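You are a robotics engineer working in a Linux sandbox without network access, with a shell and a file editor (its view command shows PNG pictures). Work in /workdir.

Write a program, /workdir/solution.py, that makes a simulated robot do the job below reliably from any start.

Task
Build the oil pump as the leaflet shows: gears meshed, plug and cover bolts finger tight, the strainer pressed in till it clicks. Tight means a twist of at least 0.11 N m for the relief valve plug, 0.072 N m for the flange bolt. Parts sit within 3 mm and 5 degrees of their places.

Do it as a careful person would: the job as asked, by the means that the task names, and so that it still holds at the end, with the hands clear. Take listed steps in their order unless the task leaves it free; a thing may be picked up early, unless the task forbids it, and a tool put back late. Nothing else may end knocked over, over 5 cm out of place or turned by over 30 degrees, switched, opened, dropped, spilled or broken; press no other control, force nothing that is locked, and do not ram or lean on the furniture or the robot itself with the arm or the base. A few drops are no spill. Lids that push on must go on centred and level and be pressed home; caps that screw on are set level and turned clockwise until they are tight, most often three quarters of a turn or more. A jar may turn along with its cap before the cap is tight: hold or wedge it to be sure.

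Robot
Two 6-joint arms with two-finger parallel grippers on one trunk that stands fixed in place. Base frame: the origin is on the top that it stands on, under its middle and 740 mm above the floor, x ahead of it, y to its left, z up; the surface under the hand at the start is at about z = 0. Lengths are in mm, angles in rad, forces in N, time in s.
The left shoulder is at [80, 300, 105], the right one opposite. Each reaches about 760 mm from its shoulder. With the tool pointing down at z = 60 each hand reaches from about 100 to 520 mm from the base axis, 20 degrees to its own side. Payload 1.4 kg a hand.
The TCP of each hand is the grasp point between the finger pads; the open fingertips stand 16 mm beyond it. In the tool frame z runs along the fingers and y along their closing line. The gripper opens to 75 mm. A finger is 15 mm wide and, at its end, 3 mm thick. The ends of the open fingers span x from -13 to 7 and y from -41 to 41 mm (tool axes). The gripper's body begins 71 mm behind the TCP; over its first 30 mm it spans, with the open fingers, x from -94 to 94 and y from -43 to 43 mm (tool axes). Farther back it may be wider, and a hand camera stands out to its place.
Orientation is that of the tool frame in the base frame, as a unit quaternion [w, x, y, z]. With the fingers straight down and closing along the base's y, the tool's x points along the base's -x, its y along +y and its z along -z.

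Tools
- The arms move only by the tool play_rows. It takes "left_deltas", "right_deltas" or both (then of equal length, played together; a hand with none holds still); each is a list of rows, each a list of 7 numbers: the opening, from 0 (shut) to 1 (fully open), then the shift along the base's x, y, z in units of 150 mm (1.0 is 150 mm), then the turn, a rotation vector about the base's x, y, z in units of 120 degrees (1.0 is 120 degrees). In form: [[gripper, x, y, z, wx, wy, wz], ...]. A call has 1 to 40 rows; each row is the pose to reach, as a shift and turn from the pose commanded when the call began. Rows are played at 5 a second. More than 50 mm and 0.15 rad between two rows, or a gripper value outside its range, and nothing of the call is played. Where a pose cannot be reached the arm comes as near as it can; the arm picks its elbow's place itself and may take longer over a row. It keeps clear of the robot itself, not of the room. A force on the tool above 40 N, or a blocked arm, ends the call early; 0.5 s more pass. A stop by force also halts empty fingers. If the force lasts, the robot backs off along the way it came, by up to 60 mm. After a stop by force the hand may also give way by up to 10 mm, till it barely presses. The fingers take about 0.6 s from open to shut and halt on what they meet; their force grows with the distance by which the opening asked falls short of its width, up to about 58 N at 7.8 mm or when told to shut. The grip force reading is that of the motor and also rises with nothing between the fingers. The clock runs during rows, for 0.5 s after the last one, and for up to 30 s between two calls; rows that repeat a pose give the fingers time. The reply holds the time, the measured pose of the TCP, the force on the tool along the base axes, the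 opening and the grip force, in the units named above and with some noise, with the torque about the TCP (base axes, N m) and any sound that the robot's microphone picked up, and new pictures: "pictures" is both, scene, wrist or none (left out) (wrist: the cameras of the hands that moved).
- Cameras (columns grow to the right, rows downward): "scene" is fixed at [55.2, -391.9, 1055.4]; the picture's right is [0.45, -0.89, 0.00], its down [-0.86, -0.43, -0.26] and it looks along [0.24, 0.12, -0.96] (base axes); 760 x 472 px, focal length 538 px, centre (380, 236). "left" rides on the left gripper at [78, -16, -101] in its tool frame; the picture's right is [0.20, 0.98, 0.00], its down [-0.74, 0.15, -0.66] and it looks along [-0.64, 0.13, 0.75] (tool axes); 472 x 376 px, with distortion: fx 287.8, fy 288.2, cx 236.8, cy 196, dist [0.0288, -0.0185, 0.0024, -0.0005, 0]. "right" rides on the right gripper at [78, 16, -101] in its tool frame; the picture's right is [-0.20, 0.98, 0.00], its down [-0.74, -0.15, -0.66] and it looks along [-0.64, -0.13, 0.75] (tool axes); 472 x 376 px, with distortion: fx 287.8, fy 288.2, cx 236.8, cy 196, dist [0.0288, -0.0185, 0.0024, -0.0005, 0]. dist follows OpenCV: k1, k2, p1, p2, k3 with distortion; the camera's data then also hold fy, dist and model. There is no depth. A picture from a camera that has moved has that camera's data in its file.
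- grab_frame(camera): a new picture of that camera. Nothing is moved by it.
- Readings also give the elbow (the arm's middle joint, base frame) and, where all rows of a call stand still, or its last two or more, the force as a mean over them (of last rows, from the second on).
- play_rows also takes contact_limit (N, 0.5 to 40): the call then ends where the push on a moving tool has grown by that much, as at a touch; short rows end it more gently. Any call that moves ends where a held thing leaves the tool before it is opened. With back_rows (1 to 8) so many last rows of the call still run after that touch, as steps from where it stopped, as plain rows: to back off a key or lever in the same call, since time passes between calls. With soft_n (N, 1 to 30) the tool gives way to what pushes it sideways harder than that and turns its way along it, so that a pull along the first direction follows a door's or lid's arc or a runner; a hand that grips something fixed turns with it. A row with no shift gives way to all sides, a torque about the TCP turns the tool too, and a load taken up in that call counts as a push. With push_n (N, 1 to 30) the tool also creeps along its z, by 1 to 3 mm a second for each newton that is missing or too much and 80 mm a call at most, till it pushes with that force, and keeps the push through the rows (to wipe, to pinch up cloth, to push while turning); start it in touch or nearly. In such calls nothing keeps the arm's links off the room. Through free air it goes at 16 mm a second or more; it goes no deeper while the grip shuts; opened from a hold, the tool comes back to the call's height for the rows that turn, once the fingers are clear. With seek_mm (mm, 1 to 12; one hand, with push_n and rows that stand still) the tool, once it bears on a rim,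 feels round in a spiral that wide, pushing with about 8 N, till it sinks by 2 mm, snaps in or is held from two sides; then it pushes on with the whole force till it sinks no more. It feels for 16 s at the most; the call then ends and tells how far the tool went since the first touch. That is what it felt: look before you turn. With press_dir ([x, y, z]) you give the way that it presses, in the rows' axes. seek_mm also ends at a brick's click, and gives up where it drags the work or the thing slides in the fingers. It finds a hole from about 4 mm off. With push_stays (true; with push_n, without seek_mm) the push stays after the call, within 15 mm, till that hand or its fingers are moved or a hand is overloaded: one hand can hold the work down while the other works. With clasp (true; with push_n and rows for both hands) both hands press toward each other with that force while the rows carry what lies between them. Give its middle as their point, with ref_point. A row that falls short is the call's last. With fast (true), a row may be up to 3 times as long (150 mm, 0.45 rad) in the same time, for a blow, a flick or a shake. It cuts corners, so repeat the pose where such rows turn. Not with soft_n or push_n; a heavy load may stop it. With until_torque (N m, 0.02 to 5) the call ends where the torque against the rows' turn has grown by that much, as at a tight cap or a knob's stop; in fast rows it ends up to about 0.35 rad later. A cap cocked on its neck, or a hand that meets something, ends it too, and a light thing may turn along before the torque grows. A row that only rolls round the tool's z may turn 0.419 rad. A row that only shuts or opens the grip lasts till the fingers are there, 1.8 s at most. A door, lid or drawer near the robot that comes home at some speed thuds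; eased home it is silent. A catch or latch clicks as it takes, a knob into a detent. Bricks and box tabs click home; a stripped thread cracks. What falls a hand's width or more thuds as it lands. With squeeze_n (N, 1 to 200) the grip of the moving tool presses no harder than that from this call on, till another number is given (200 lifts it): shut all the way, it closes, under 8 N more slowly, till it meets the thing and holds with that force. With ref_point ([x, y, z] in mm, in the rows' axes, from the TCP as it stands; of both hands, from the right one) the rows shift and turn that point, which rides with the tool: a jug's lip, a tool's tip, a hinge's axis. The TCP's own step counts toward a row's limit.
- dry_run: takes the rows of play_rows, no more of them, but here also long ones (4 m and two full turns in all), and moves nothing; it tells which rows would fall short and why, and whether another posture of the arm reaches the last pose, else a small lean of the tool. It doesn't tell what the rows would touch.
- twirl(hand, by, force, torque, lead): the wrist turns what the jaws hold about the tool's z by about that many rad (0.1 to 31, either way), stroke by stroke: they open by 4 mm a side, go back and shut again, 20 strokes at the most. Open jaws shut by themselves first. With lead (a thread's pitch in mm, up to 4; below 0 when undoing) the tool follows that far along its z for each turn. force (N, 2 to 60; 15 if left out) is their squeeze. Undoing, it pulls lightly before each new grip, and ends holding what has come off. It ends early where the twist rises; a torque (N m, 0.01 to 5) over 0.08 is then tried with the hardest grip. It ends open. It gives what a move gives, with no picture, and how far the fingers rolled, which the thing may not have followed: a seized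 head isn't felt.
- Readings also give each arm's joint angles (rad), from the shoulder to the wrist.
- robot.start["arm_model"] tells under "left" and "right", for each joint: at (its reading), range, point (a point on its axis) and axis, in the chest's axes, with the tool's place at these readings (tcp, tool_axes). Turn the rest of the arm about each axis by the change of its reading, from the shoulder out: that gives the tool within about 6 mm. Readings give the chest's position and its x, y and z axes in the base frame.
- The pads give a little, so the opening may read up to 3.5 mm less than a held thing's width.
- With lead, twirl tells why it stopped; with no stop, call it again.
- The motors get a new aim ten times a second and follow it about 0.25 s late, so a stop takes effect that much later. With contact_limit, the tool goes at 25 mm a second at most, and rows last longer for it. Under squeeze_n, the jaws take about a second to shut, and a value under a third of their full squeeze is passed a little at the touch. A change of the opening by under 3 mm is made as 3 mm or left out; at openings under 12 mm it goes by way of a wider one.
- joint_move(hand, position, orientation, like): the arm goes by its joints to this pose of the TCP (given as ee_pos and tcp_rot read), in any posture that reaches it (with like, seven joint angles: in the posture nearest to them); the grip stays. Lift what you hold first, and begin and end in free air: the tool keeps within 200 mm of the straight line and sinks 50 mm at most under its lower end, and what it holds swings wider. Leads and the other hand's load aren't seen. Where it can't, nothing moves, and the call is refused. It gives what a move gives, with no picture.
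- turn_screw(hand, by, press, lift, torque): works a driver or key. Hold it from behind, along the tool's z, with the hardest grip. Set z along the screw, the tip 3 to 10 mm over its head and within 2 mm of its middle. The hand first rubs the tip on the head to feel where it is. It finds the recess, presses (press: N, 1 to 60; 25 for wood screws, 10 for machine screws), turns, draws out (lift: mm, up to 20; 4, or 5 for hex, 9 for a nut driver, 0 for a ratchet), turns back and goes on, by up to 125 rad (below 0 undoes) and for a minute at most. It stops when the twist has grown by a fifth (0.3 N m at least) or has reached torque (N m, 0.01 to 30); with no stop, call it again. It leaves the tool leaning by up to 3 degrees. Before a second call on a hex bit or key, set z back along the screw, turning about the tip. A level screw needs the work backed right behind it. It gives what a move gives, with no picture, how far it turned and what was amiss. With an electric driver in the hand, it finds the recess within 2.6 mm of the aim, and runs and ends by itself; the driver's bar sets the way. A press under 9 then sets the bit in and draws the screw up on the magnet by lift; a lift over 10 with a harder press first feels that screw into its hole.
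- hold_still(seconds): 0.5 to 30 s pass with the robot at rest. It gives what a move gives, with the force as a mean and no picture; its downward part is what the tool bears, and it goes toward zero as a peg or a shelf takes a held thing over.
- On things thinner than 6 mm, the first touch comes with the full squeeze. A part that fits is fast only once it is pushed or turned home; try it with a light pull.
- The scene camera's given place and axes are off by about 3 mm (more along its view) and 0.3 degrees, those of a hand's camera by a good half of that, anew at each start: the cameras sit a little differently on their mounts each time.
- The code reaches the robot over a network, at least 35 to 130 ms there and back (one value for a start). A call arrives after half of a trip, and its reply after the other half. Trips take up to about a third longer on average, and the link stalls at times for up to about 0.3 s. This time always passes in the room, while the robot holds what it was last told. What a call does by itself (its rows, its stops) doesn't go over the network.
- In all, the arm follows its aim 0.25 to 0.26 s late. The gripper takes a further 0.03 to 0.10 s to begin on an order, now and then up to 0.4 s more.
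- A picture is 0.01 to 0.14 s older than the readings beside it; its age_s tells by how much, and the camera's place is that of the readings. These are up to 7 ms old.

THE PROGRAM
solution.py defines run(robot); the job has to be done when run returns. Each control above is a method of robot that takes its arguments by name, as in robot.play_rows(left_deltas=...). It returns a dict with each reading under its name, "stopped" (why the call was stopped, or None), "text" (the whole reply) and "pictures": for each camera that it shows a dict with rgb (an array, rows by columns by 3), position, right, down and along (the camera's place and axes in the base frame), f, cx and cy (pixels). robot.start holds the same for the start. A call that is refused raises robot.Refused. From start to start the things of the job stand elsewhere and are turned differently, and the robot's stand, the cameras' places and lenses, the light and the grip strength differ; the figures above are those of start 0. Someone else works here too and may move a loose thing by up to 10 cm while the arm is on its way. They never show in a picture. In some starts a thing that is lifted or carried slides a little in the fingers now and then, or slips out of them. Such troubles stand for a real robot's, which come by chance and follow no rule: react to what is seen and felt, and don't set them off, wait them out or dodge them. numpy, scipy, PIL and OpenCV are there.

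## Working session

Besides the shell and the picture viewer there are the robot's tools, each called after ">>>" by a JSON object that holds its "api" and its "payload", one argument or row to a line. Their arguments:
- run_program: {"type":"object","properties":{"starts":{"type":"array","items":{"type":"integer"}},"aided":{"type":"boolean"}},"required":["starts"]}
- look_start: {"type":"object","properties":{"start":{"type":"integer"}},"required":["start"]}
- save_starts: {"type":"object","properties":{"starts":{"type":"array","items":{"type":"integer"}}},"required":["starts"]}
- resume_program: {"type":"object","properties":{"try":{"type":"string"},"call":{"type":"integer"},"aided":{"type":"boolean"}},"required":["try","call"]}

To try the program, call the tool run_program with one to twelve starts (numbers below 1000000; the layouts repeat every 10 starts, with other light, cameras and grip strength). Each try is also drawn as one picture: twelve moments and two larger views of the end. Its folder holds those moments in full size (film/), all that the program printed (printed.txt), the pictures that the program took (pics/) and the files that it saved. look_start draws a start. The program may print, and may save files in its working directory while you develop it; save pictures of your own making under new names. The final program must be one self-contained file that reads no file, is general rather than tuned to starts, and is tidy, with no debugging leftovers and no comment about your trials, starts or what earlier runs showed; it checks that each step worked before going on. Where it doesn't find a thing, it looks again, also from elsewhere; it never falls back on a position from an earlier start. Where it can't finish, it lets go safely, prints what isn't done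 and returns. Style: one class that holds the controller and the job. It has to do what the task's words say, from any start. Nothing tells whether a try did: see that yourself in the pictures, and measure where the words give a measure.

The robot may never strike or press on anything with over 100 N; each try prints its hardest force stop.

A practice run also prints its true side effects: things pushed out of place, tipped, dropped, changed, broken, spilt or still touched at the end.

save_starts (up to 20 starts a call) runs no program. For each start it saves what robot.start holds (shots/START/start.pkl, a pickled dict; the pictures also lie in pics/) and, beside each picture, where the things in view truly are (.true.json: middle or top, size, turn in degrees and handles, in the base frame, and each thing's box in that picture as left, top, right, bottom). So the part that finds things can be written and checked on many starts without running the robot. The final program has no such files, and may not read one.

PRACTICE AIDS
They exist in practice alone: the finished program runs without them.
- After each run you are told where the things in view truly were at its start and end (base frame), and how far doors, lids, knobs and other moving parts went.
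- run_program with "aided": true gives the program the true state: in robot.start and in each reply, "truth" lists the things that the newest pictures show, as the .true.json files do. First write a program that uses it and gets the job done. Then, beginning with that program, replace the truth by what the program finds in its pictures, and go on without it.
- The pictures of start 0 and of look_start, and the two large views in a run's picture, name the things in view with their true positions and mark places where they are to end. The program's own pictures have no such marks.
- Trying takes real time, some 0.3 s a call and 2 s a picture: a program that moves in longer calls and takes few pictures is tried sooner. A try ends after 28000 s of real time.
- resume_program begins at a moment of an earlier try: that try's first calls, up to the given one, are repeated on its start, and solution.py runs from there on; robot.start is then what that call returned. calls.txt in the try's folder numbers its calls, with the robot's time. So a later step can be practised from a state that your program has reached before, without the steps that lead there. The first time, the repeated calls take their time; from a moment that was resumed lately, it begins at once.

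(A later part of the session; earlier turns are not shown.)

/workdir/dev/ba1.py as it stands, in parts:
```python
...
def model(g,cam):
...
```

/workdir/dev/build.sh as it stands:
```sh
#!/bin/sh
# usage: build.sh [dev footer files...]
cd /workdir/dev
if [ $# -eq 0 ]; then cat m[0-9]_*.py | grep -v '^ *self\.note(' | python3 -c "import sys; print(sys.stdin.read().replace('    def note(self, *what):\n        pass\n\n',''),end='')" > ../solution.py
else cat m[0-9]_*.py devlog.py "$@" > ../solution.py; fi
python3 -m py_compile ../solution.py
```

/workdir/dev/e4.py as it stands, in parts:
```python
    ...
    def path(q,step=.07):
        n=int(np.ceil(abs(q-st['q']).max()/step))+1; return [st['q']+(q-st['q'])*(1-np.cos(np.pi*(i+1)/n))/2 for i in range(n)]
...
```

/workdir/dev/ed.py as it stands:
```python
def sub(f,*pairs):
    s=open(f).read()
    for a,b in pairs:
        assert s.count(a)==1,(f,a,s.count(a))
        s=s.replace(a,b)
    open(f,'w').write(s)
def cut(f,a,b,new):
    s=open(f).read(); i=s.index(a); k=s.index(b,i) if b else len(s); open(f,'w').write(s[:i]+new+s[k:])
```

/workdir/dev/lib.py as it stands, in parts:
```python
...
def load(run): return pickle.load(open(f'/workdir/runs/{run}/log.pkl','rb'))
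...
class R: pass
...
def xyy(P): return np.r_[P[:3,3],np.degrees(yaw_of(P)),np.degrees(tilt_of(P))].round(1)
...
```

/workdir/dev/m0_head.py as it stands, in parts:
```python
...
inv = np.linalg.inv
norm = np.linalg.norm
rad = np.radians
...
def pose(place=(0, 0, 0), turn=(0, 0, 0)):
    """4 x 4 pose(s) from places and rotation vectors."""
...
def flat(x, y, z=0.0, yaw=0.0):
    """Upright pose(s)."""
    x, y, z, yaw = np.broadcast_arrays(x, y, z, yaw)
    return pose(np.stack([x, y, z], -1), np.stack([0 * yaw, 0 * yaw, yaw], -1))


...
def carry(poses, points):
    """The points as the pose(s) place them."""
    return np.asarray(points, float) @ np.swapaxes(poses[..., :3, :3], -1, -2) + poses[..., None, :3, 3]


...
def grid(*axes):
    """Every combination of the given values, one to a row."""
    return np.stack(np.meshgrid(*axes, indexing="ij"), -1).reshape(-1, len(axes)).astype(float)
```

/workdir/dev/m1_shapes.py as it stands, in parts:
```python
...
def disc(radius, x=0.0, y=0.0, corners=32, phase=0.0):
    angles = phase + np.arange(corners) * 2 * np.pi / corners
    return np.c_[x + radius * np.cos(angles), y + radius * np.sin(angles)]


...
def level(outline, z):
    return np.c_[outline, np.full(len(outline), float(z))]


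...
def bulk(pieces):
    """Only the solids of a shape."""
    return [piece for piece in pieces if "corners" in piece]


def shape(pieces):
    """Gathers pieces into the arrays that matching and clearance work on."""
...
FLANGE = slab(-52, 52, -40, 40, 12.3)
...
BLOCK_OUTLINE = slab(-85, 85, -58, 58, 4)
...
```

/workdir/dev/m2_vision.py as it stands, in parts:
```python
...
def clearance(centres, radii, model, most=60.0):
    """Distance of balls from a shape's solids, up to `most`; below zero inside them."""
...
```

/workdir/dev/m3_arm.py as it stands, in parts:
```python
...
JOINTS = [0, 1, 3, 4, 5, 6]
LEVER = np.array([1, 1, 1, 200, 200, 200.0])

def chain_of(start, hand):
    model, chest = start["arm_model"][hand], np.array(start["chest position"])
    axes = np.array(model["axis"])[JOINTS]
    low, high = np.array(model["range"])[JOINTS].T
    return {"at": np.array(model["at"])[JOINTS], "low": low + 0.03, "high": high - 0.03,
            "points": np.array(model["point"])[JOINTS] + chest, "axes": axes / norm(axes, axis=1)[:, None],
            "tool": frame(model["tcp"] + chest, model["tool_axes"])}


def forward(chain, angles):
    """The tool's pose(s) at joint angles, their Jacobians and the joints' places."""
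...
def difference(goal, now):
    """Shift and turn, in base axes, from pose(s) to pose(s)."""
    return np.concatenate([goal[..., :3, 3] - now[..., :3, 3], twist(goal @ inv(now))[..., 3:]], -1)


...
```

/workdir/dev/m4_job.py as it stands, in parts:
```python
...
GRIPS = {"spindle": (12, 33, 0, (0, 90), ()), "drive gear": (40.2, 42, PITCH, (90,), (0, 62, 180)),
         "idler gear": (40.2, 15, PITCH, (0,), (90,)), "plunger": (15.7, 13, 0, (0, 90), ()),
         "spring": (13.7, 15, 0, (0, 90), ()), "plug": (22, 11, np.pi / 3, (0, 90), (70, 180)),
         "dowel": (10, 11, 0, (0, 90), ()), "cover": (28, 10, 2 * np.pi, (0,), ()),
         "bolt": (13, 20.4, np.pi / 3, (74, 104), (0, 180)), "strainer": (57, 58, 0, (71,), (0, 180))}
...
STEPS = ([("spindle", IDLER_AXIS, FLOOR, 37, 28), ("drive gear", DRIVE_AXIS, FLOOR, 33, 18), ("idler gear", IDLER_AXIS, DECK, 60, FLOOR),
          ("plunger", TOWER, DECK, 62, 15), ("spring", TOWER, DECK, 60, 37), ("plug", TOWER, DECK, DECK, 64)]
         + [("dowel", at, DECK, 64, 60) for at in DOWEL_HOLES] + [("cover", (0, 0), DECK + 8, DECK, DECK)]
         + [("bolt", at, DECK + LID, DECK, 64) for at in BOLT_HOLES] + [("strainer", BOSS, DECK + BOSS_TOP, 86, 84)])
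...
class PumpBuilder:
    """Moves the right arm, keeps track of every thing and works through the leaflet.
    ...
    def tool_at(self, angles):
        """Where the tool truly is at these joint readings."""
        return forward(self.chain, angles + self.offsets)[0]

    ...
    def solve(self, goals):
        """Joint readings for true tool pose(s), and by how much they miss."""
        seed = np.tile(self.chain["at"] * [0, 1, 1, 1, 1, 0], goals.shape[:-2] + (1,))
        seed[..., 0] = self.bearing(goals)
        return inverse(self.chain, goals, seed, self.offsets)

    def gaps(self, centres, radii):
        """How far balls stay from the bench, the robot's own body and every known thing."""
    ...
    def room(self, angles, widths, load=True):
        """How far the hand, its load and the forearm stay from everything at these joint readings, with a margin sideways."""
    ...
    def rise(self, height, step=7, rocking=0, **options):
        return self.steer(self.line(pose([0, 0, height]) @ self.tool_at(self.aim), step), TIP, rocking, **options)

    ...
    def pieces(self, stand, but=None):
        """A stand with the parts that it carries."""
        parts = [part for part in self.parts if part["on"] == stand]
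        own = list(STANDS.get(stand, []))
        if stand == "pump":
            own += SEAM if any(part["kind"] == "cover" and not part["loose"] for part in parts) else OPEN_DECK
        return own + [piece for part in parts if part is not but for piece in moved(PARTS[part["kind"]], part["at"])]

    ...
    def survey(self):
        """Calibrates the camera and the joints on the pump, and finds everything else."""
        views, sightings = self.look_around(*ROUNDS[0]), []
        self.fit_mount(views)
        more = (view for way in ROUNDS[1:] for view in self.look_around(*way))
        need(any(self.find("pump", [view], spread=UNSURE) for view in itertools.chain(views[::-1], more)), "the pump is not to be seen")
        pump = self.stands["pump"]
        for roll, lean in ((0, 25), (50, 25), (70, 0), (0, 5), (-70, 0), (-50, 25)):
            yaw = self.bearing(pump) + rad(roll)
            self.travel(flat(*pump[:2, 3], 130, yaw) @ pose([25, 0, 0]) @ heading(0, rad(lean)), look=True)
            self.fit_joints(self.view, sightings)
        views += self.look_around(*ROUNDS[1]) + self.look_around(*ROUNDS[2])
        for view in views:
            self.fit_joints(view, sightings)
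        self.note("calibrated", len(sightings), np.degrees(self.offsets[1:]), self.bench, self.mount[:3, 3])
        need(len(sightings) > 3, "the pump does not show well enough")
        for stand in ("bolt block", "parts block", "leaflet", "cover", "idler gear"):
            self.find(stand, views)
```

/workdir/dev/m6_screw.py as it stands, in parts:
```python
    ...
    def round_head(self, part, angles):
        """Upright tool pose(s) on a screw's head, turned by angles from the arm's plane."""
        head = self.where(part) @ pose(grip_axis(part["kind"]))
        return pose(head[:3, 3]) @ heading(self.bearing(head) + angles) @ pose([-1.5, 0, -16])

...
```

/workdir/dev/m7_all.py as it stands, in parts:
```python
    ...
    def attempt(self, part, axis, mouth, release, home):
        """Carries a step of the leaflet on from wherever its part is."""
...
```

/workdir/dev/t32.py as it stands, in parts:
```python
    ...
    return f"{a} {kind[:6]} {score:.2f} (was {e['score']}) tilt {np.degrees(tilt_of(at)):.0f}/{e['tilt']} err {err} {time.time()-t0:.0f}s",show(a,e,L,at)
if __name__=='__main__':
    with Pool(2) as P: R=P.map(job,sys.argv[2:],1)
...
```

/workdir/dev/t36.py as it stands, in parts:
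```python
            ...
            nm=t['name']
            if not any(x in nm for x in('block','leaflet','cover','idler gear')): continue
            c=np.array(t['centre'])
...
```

```bash
cd /workdir/dev; python3 - <<'EOF'
from ed import *
sub('m3_arm.py',('''    return {"at": np.array(model["at"])[JOINTS], "low"''','''    low[2] = BENT
    return {"at": np.array(model["at"])[JOINTS], "low"'''),('''LEVER = np''','''# The elbow is kept bent by this much, short of the stretched arm.
BENT = 0.39
LEVER = np'''))
EOF
cat > t37.py <<'EOF'
# kinematic dry run of the whole job on random layouts
from lib import *
import sys, copy, time
from multiprocessing import Pool
st,log=load('028_start44')
class K(PumpBuilder):
    def note(s,*w):
        if w[0]=='grip' and (w[5]>45 or w[7] is not False): s.out.append(f'{w[1]}:lean{w[2]:.0f} cost{w[5]:.0f}'+(' station' if w[7] is not False else ''))
    def angles(s): return s.aim if hasattr(s,'aim') else PumpBuilder.angles(s)
    def width(s): return s.w
    def bears(s): return False
    def play(s,path,opening=None,look=False,**k):
        s.opening=s.opening if opening is None else float(np.clip(opening,0,75)); s.w=s.opening if s.opening else s.want
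        if s.moving:
            r=s.room(path,s.w); ends=min(r[0],r[-1],0)
            if r.min()<ends-1.5 or (r[-1]<-3): s.out.append(f'{s.kind}:room{r.min():.0f}@{r.argmin()}/{len(r)}{s.tool_at(path[r.argmin()])[:3,3].round()}')
        d=difference(forward(s.chain,path)[0],forward(s.chain,np.r_[[s.aim],path[:-1]])[0])
        if norm(d[:,:3],axis=1).max()>50 or norm(d[:,3:],axis=1).max()>.15: s.out.append(f'{s.kind}:step{norm(d[:,:3],axis=1).max():.0f},{norm(d[:,3:],axis=1).max():.2f}')
        s.aim=path[-1]; s.state=dict(s.state,stopped=None); s.clicked=True
        if look: s.view={'angles':s.aim}
        return True
    def travel(s,goal,*a,**k):
        m=s.solve(goal)[1]
        if m>2: s.out.append(f'{s.kind}:miss{m:.0f}')
        s.moving=True; PumpBuilder.travel(s,goal,*a,**k); s.moving=False
    def see(s,*a): return True
    def see_source(s,p): return True
    def see_held(s,p): pass
    def in_hole(s,p): return True
    def see_cover(s): pass
    def hunt(s,p,h): 
        k=p['kind']; s.stands[k]=flat(*p['at'][:2,3]); p.update(on=k,at=inv(s.stands[k])@p['at'],loose=True)
    def tighten(s,p,home):
        s.travel(pose([0,0,18])@s.round_head(p,0),1.16*GRIPS[p['kind']][0]+9); p['at']=p['at']@pose([0,0,-8]); s.rise(32)
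    def plan_grip(s,*a): r=PumpBuilder.plan_grip(s,*a); s.want=r[1]-1; return r
def job(seed):
    g=np.random.default_rng(seed); r=R(); r.start=st; r.Refused=KeyError; j=K(r); j.out=[]; j.w=75; j.moving=False; j.offsets=rad(g.normal(0,1,6)*[0,.7,1,1,2,3]); U=g.uniform
    j.stands={'pump':flat(364.3,-152,0,rad(-45))}; u=U(-95,95); j.stands['leaflet']=flat(556+u*.7+U(-12,12),72-u*.7+U(-12,12),0,rad(U(-50,-38)))
    for s_,f in (('parts block',lambda:(U(130,200),U(-175,60),0,rad(U(-85,-25)))),('bolt block',lambda:(U(430,625),U(-480,-360),0,rad(U(-55,-5)))),('cover',lambda:(U(530,690),U(-320,-120),0,rad(U(-70,-10)))),('idler gear',lambda:(U(170,440),U(-50,200),0,U(0,1)))):
        while True:
            P=flat(*f()); pts=carry(P,level({'cover':FLANGE,'idler gear':disc(20)}.get(s_,np.r_[BLOCK_OUTLINE,grid([-40,0,40],[-58,58]),grid([-85,85],[-25,0,25])]),5))
            if j.gaps(pts+[0,0,30],0).min()>25 and min(clearance(carry(inv(w),pts),0,shape(bulk(j.pieces(k)))).min() for k,w in j.stands.items())>25: break
        j.stands[s_]=P
    lay=' '.join(f'{k[:2]}{xyy(v)[[0,1,3]].round().astype(int)}' for k,v in list(j.stands.items())[1:]); t0=time.time()
    for step in STEPS:
        j.kind=step[0]; j.shunned=[]; part=next(p for p in j.parts if p['kind']==step[0] and p['on']!='pump')
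        try: j.attempt(part,*step[1:])
        except RuntimeError as e: j.out.append('FAIL '+str(e)); break
    return seed,lay,j.out,time.time()-t0
if __name__=='__main__':
    with Pool(2) as P: Rr=P.map(job,range(int(sys.argv[1]),int(sys.argv[2])),1)
    for s_,lay,out,t in Rr:
        if out: print(s_,lay,'\n    ','; '.join(out).replace('. ',' ')[:400])
    print(sum(not r[2] for r in Rr),'clean of',len(Rr),'%.0fs each'%np.mean([r[3] for r in Rr]))
EOF
python3 t37.py 0 16
```

```text
0 le[576  59 -39] pa[192  44 -64] bo[ 541 -441  -25] co[ 584 -242  -17] id[407 -35  19] 
     bolt:miss2
1 le[597  30 -50] pa[148   1 -68] bo[ 525 -362   -7] co[ 631 -244  -26] id[346  58  50] 
     bolt:miss5
2 le[504 108 -42] pa[192   7 -66] bo[ 610 -424  -20] co[ 672 -184  -19] id[344  52  30] 
     drive gear:miss3; bolt:miss7; bolt:lean45 cost138; bolt:room-5@13/14[ 648 -473   57.]
3 le[545  80 -49] pa[182  -5 -72] bo[ 592 -401  -21] co[ 661 -234  -24] id[407 -24  49] 
     bolt:miss3; bolt:lean50 cost83
5 le[533  73 -38] pa[198  36 -34] bo[ 506 -421  -21] co[ 671 -307  -29] id[256 150  29] 
     cover:room-3@11/12[ 657 -321   47.]
6 le[571  37 -40] pa[ 139 -131  -55] bo[ 578 -415  -50] co[ 669 -292  -44] id[328  30  24] 
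     bolt:miss2
7 le[498 145 -44] pa[ 151 -110  -70] bo[ 517 -420  -27] co[ 689 -162  -33] id[437   4   9] 
     bolt:miss4
8 le[545  71 -44] pa[ 147 -115  -74] bo[ 480 -409  -25] co[ 589 -263  -69] id[219  49  22] 
     bolt:miss3
10 le[589  45 -38] pa[183  19 -29] bo[ 458 -390  -48] co[ 675 -275  -19] id[253 192  30] 
     cover:room-2@11/14[ 664 -291   61.]
11 le[490 140 -42] pa[168  56 -73] bo[ 538 -422  -37] co[ 625 -273  -22] id[404 -18  27] 
     bolt:miss3
13 le[559  67 -38] pa[150  16 -80] bo[ 516 -382  -35] co[ 610 -270  -23] id[438 -42  34] 
     bolt:miss2
14 le[596  36 -43] pa[ 141 -168  -29] bo[ 577 -363  -17] co[ 678 -251  -25] id[214 156  42] 
     drive gear:miss4; cover:lean50 cost19 station; bolt:miss7
15 le[562  84 -40] pa[169  46 -84] bo[ 603 -433  -43] co[ 675 -226  -12] id[329  12  46] 
     bolt:miss3
3 clean of 16 24s each
```

```bash
cd /workdir/dev; sed -i 's/if m>2: s.out/if m>12: s.out/; s/(w\[5\]>45 or w\[7\] is not False)/(w[5]>70)/; s/r.min()<ends-1.5 or (r\[-1\]<-3)/r.min()<ends-3.5 or (r[-1]<-3)/' t37.py; python3 t37.py 16 58
```

```text
17 le[576  46 -47] pa[ 146 -128  -58] bo[ 585 -409  -20] co[ 577 -248  -69] id[322  87   5] 
     bolt:lean-35 cost82
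25 le[628  -2 -47] pa[184  40 -64] bo[ 583 -462  -28] co[ 596 -245  -62] id[352  89  29] 
     bolt:lean-35 cost85
26 le[566  55 -48] pa[168  24 -65] bo[ 606 -451   -9] co[ 628 -269  -42] id[384  27  16] 
     bolt:lean45 cost140; bolt:room-5@12/13[ 653 -492   57.]
30 le[524  93 -43] pa[173   0 -55] bo[ 602 -461  -25] co[ 568 -256  -59] id[275  69  17] 
     bolt:lean45 cost138; bolt:room-5@13/14[ 636 -514   57.]
33 le[591  31 -44] pa[ 154 -171  -39] bo[ 587 -478  -29] co[ 599 -240  -66] id[279   2  14] 
     bolt:lean-40 cost95
41 le[560  67 -42] pa[181  27 -65] bo[ 514 -409   -6] co[ 678 -308  -24] id[380  -7  53] 
     cover:room-4@9/10[ 666 -322   47.]
51 le[602  30 -44] pa[194  11 -76] bo[ 576 -432   -5] co[ 608 -249  -36] id[316 126  57] 
     bolt:lean35 cost137; bolt:room-3@12/13[ 627 -470   59.]
35 clean of 42 24s each
```

```bash
cd /workdir/dev; ./build.sh; wc -l ../solution.py; awk '{l=length($0); if(l>120)a++; if(l>130)b++; if(l>140)c++} END{print a,b,c}' ../solution.py; for f in m[0-9]_*.py; do awk -v f=$f 'length($0)>120 && !/self.note\(/{print f":"NR": "$0}' $f; done
```

```text
1661 ../solution.py
57 14 1
m1_shapes.py:54:     return ([prism(disc(radius, x, y, 16), low, high), {"side": np.array([[x, y, low], [x, y, high]]), "radius": radius}]
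m1_shapes.py:60:     return [prism(outline, low, high - bevel), rim(outline, low, 1.5), rim(outline, high - bevel, 1.5), rim(top, high, 1.5)]
m1_shapes.py:139:     "strainer": (rod(8, 0.5, 13.7, rims=(0,)) + rod(11.7, 13.7, 18.2) + rod(8, 18.2, 49, rims=(1,)) + rod(28.7, 60, 70, rims=(1,))
m1_shapes.py:174: STANDS = {block: BLOCK + [rim(disc(radius, *place[:2]), BLOCK_TOP) for _, place, radius in STOCK[block]] for block in STOCK}
m1_shapes.py:188:         cuts = [[(x, side * (width / 2 + y), z) for x in (FRONT, back) for y in (0, thick)] for z, back, thick in FINGER]
m1_shapes.py:196:     """Balls that stand for the shut hand when its clearance is reckoned: centre, radius and the share of the opening."""
m2_vision.py:73:             cv2.fillConvexPoly(mask, cv2.convexHull(project(view, placed).astype(np.int32)), float(placed[:, 2].max() < 0))
m2_vision.py:271:         found = [np.maximum.reduceat(batch @ faces[:, :3].T + faces[:, 3], model["firsts"], axis=1).min(1) for batch in batches]
m4_job.py:35:     """How plainly a part shows at a pose: by the share of its edges found, by its colour and by how much of it is in sight."""
m4_job.py:50:         core, skin = (gaps.take(index(size * corners @ turn[:3, :3].T)[:, None] + index(places - centre + 90), mode="clip")
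m4_job.py:68:                 total += read(appraise(view, model, middle, across @ middle, screens[:1], 2).reshape(21, 21, 1), cell)[:, 0]
m4_job.py:74:         found.append(((np.mean(scores) + np.median(scores)) / 2 - unlikely(at, at[None, :3, 3])[0], at @ pose(-middle_of(kind))))
m4_job.py:89:     grips = np.r_[flat(0, 0, GRIPS[kind][1] + lifts) @ heading(0, LEANS), pose([0, 0, tall / 2], np.outer([1, -1], [np.pi / 2, 0, 0]))]
m4_job.py:90:     faults = np.interp(np.degrees(LEANS), [-56, -50, -15, 0, 40, 50, 60, 61], [HOPELESS, 70, 8, 0, 10, 30, 70, HOPELESS])
m4_job.py:106:         yield np.concatenate([pose(turn=[-tilt * np.sin(way), tilt * np.cos(way), 0]) @ flat(0, 0, 0, spins) for way in ways])
m4_job.py:122: UNSURE, ON_BENCH, STEADY = [30, 30, 15, 0.06, 0.06, 0.2], [15, 15, 3, 0.013, 0.013, 0.3], [1.5, 1.5, 0.8, 0.005, 0.005, 0.02]
m4_job.py:130: # The leaflet's steps: the part, its axis on the pump, and the height of its foot at the hole's mouth, when let go and at home.
m4_job.py:131: STEPS = ([("spindle", IDLER_AXIS, FLOOR, 37, 28), ("drive gear", DRIVE_AXIS, FLOOR, 33, 18), ("idler gear", IDLER_AXIS, DECK, 60, FLOOR),
m4_job.py:163:         self.parts = [{"kind": kind, "on": block, "at": pose(place), "loose": False, "holes": [(block, pose(place), BLOCK_TOP)]}
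m4_job.py:165:         self.parts += [{"kind": kind, "on": kind, "at": pose(), "loose": True, "holes": []} for kind in ("idler gear", "cover")]
m4_job.py:170:         return pose(self.state["right_ee_pos"], Rotation.from_quat(np.roll(self.state["right_tcp_rot"], -1)).as_rotvec())
m4_job.py:200:                 gaps = np.minimum(gaps, clearance(carry(inv(where), centres), radii + wary, shape(bulk(self.pieces(stand)))))
m4_job.py:204:         """How far the hand, its load and the forearm stay from everything at these joint readings, with a margin sideways."""
m4_job.py:208:         held = np.concatenate([np.zeros((0, 3))] + [piece["corners"][::3] for piece in bulk(self.pieces("hand")) if load])
m4_job.py:209:         centres = np.concatenate([carry(tools, HAND[:, :3]) + spread, forearm, joints[..., 4:, :], carry(tools, held)], -2)
m4_job.py:213:         """How awkward each tool pose is, together with the pose some way above it; those that led to trouble count more."""
m4_job.py:285:             way = self.lifted(np.r_[[level[0]] * 4, level, [level[-1]] * 4], np.r_[legs * heights[0], heights, legs[::-1] * heights[-1]])
m4_job.py:366:                                                         for stand, where in self.stands.items() if stand != but and self.pieces(stand)]
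m4_job.py:390:                 # A small thing's size tells little of its distance: go also by the top that it lies on and by its last place.
m4_job.py:392:                 trust, by_size = np.array([2, 2, 2] if slack < 10 else [15, 15, 2]) ** -2.0, (GRIPS[stand][0] / 2 + size_of(stand)) / 0.3
m4_job.py:394:                 share += 0.2 * stands_out(self.view, shape(self.pieces(stand)), inv(self.camera(self.view)) @ where, colour_of(stand))
m4_job.py:411:             view = blanked(view, shape(self.pieces("pump")), inv(self.camera(view)) @ self.stands["pump"], self.screens(view, "pump"))
m4_job.py:415:         start = poses[(rate(view, model, prior, poses, screens) - 0.004 * norm(np.array(shifts)[:, :3], axis=1)).argmax()]
m4_job.py:417:         share = share * min(1, count / 20) + (0 if stand == "hand" else 0.2 * max(stands_out(view, model, fit, colour_of(part["kind"])), 0))
m4_job.py:451:         wanted = ((40 + norm(spots[:, :2] - centre[:2], axis=1)) ** -3 * (abs(norm(spots[:, :2] - self.hub, axis=1) - 410) < 310)
m4_job.py:460:             seen = in_picture(self.view, project(self.view, points), 15) & (points[:, 2] > 0) & (norm(points, axis=1) < 380)
m4_job.py:509:         if share > 0.7 and len(showing(view, shape(OPEN_DECK), inv(self.camera(view)) @ where, self.screens(view, "pump"))[0]) > 130:
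m4_job.py:512:             x = least_squares(misses, np.r_[self.offsets[1:], pump[:3, 3], yaw_of(pump)], loss="soft_l1", x_scale="jac").x
m4_job.py:520:         need(any(self.find("pump", [view], spread=UNSURE) for view in itertools.chain(views[::-1], more)), "the pump is not to be seen")
m5_run.py:20:         """Points on level tops near a place, over which the newest view shows a part's colour and edges of all directions."""
m5_run.py:31:         spots = spots[in_picture(self.view, project(self.view, points)) & (points[:, 2] > 0) & (norm(points, axis=1) < 450)]
m5_run.py:50:         spots = [spot for spot in self.likely_spots(kind, clues, centre, reach) if all(norm(spot - at) > size for at in doubted)]
m5_run.py:62:             stand, share = self.match(view, kind, stand, steps[1] - steps[0] + 1, [5, 5, size / 12, size / 600, size / 600, 0.3])
m5_run.py:63:             found.append((plainness(kind, view, model, back @ stand @ rest, self.screens(view, kind), share), stand, rest))
m5_run.py:68:         """Looks at a point on a stand from three sides and seeks a part there, however it leans. Tells whether it shows."""
m5_run.py:75:                 view = self.view if kind == "cover" else blanked(self.view, ground, base, self.screens(self.view, stand))
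m5_run.py:140:         spots = np.c_[self.hub + radii[:, None] * np.c_[np.cos(bearings), np.sin(bearings)], np.full(len(radii), self.bench)]
m5_run.py:152:         here = self.strain((self.stands[part["on"]] @ ends)[:, None, None] @ grips, widths + 12, 25) + 10 * (abs(grips[..., 2, 1]) > 0.9)
m5_run.py:160:             stations = np.array([flat(*spot, self.bearing(pose(spot)) + rad([0, 90, 180, 270])) @ resting(kind, tilt) for tilt in tilts])
m5_run.py:245:         share = self.see_part(part, HELD if tilt_of(before) > rad(147) else HELD_ASLANT, grid(near, near, [0], [0], [0], [0]))
m5_run.py:281:         """The pose of a part in its hole. The idler is turned to mesh with the drive gear; the last parts go by the cover."""
m5_run.py:288:         goals = goal @ flat(0, 0, 0, np.arange(0, 2 * np.pi - 0.01, GRIPS[part["kind"]][2] if "gear" in part["kind"] or part["kind"] == "cover" else rad(15)))
m5_run.py:325:             if (depth < 9 or self.sink(part, aim, 6) > 3) and self.sink(part, aim, depth + 2.5 * (kind in THREADS)) > depth - 3:
m5_run.py:338:         colours = read(self.view["colours"], project(self.view, carry(inv(self.camera(self.view)) @ self.stands["pump"], points)))
m5_run.py:349:         goals = pose(tower[:3, 3]) @ heading(self.bearing(tower) + rad(np.arange(-90, 91, 30)), -0.35) @ pose(-self.mount[:3, 3])
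m5_run.py:369:             share = self.see_part(part, [0.6, 0.6, spread, 0.005, 0.005, 0.01 + reach], grid(near, near, heights, [0], [0], turns))
m7_all.py:30:         if part["on"] != "pump" or part["loose"] or not (self.clicked if kind == "strainer" else part["at"][2, 3] < rest + 2.5):
```

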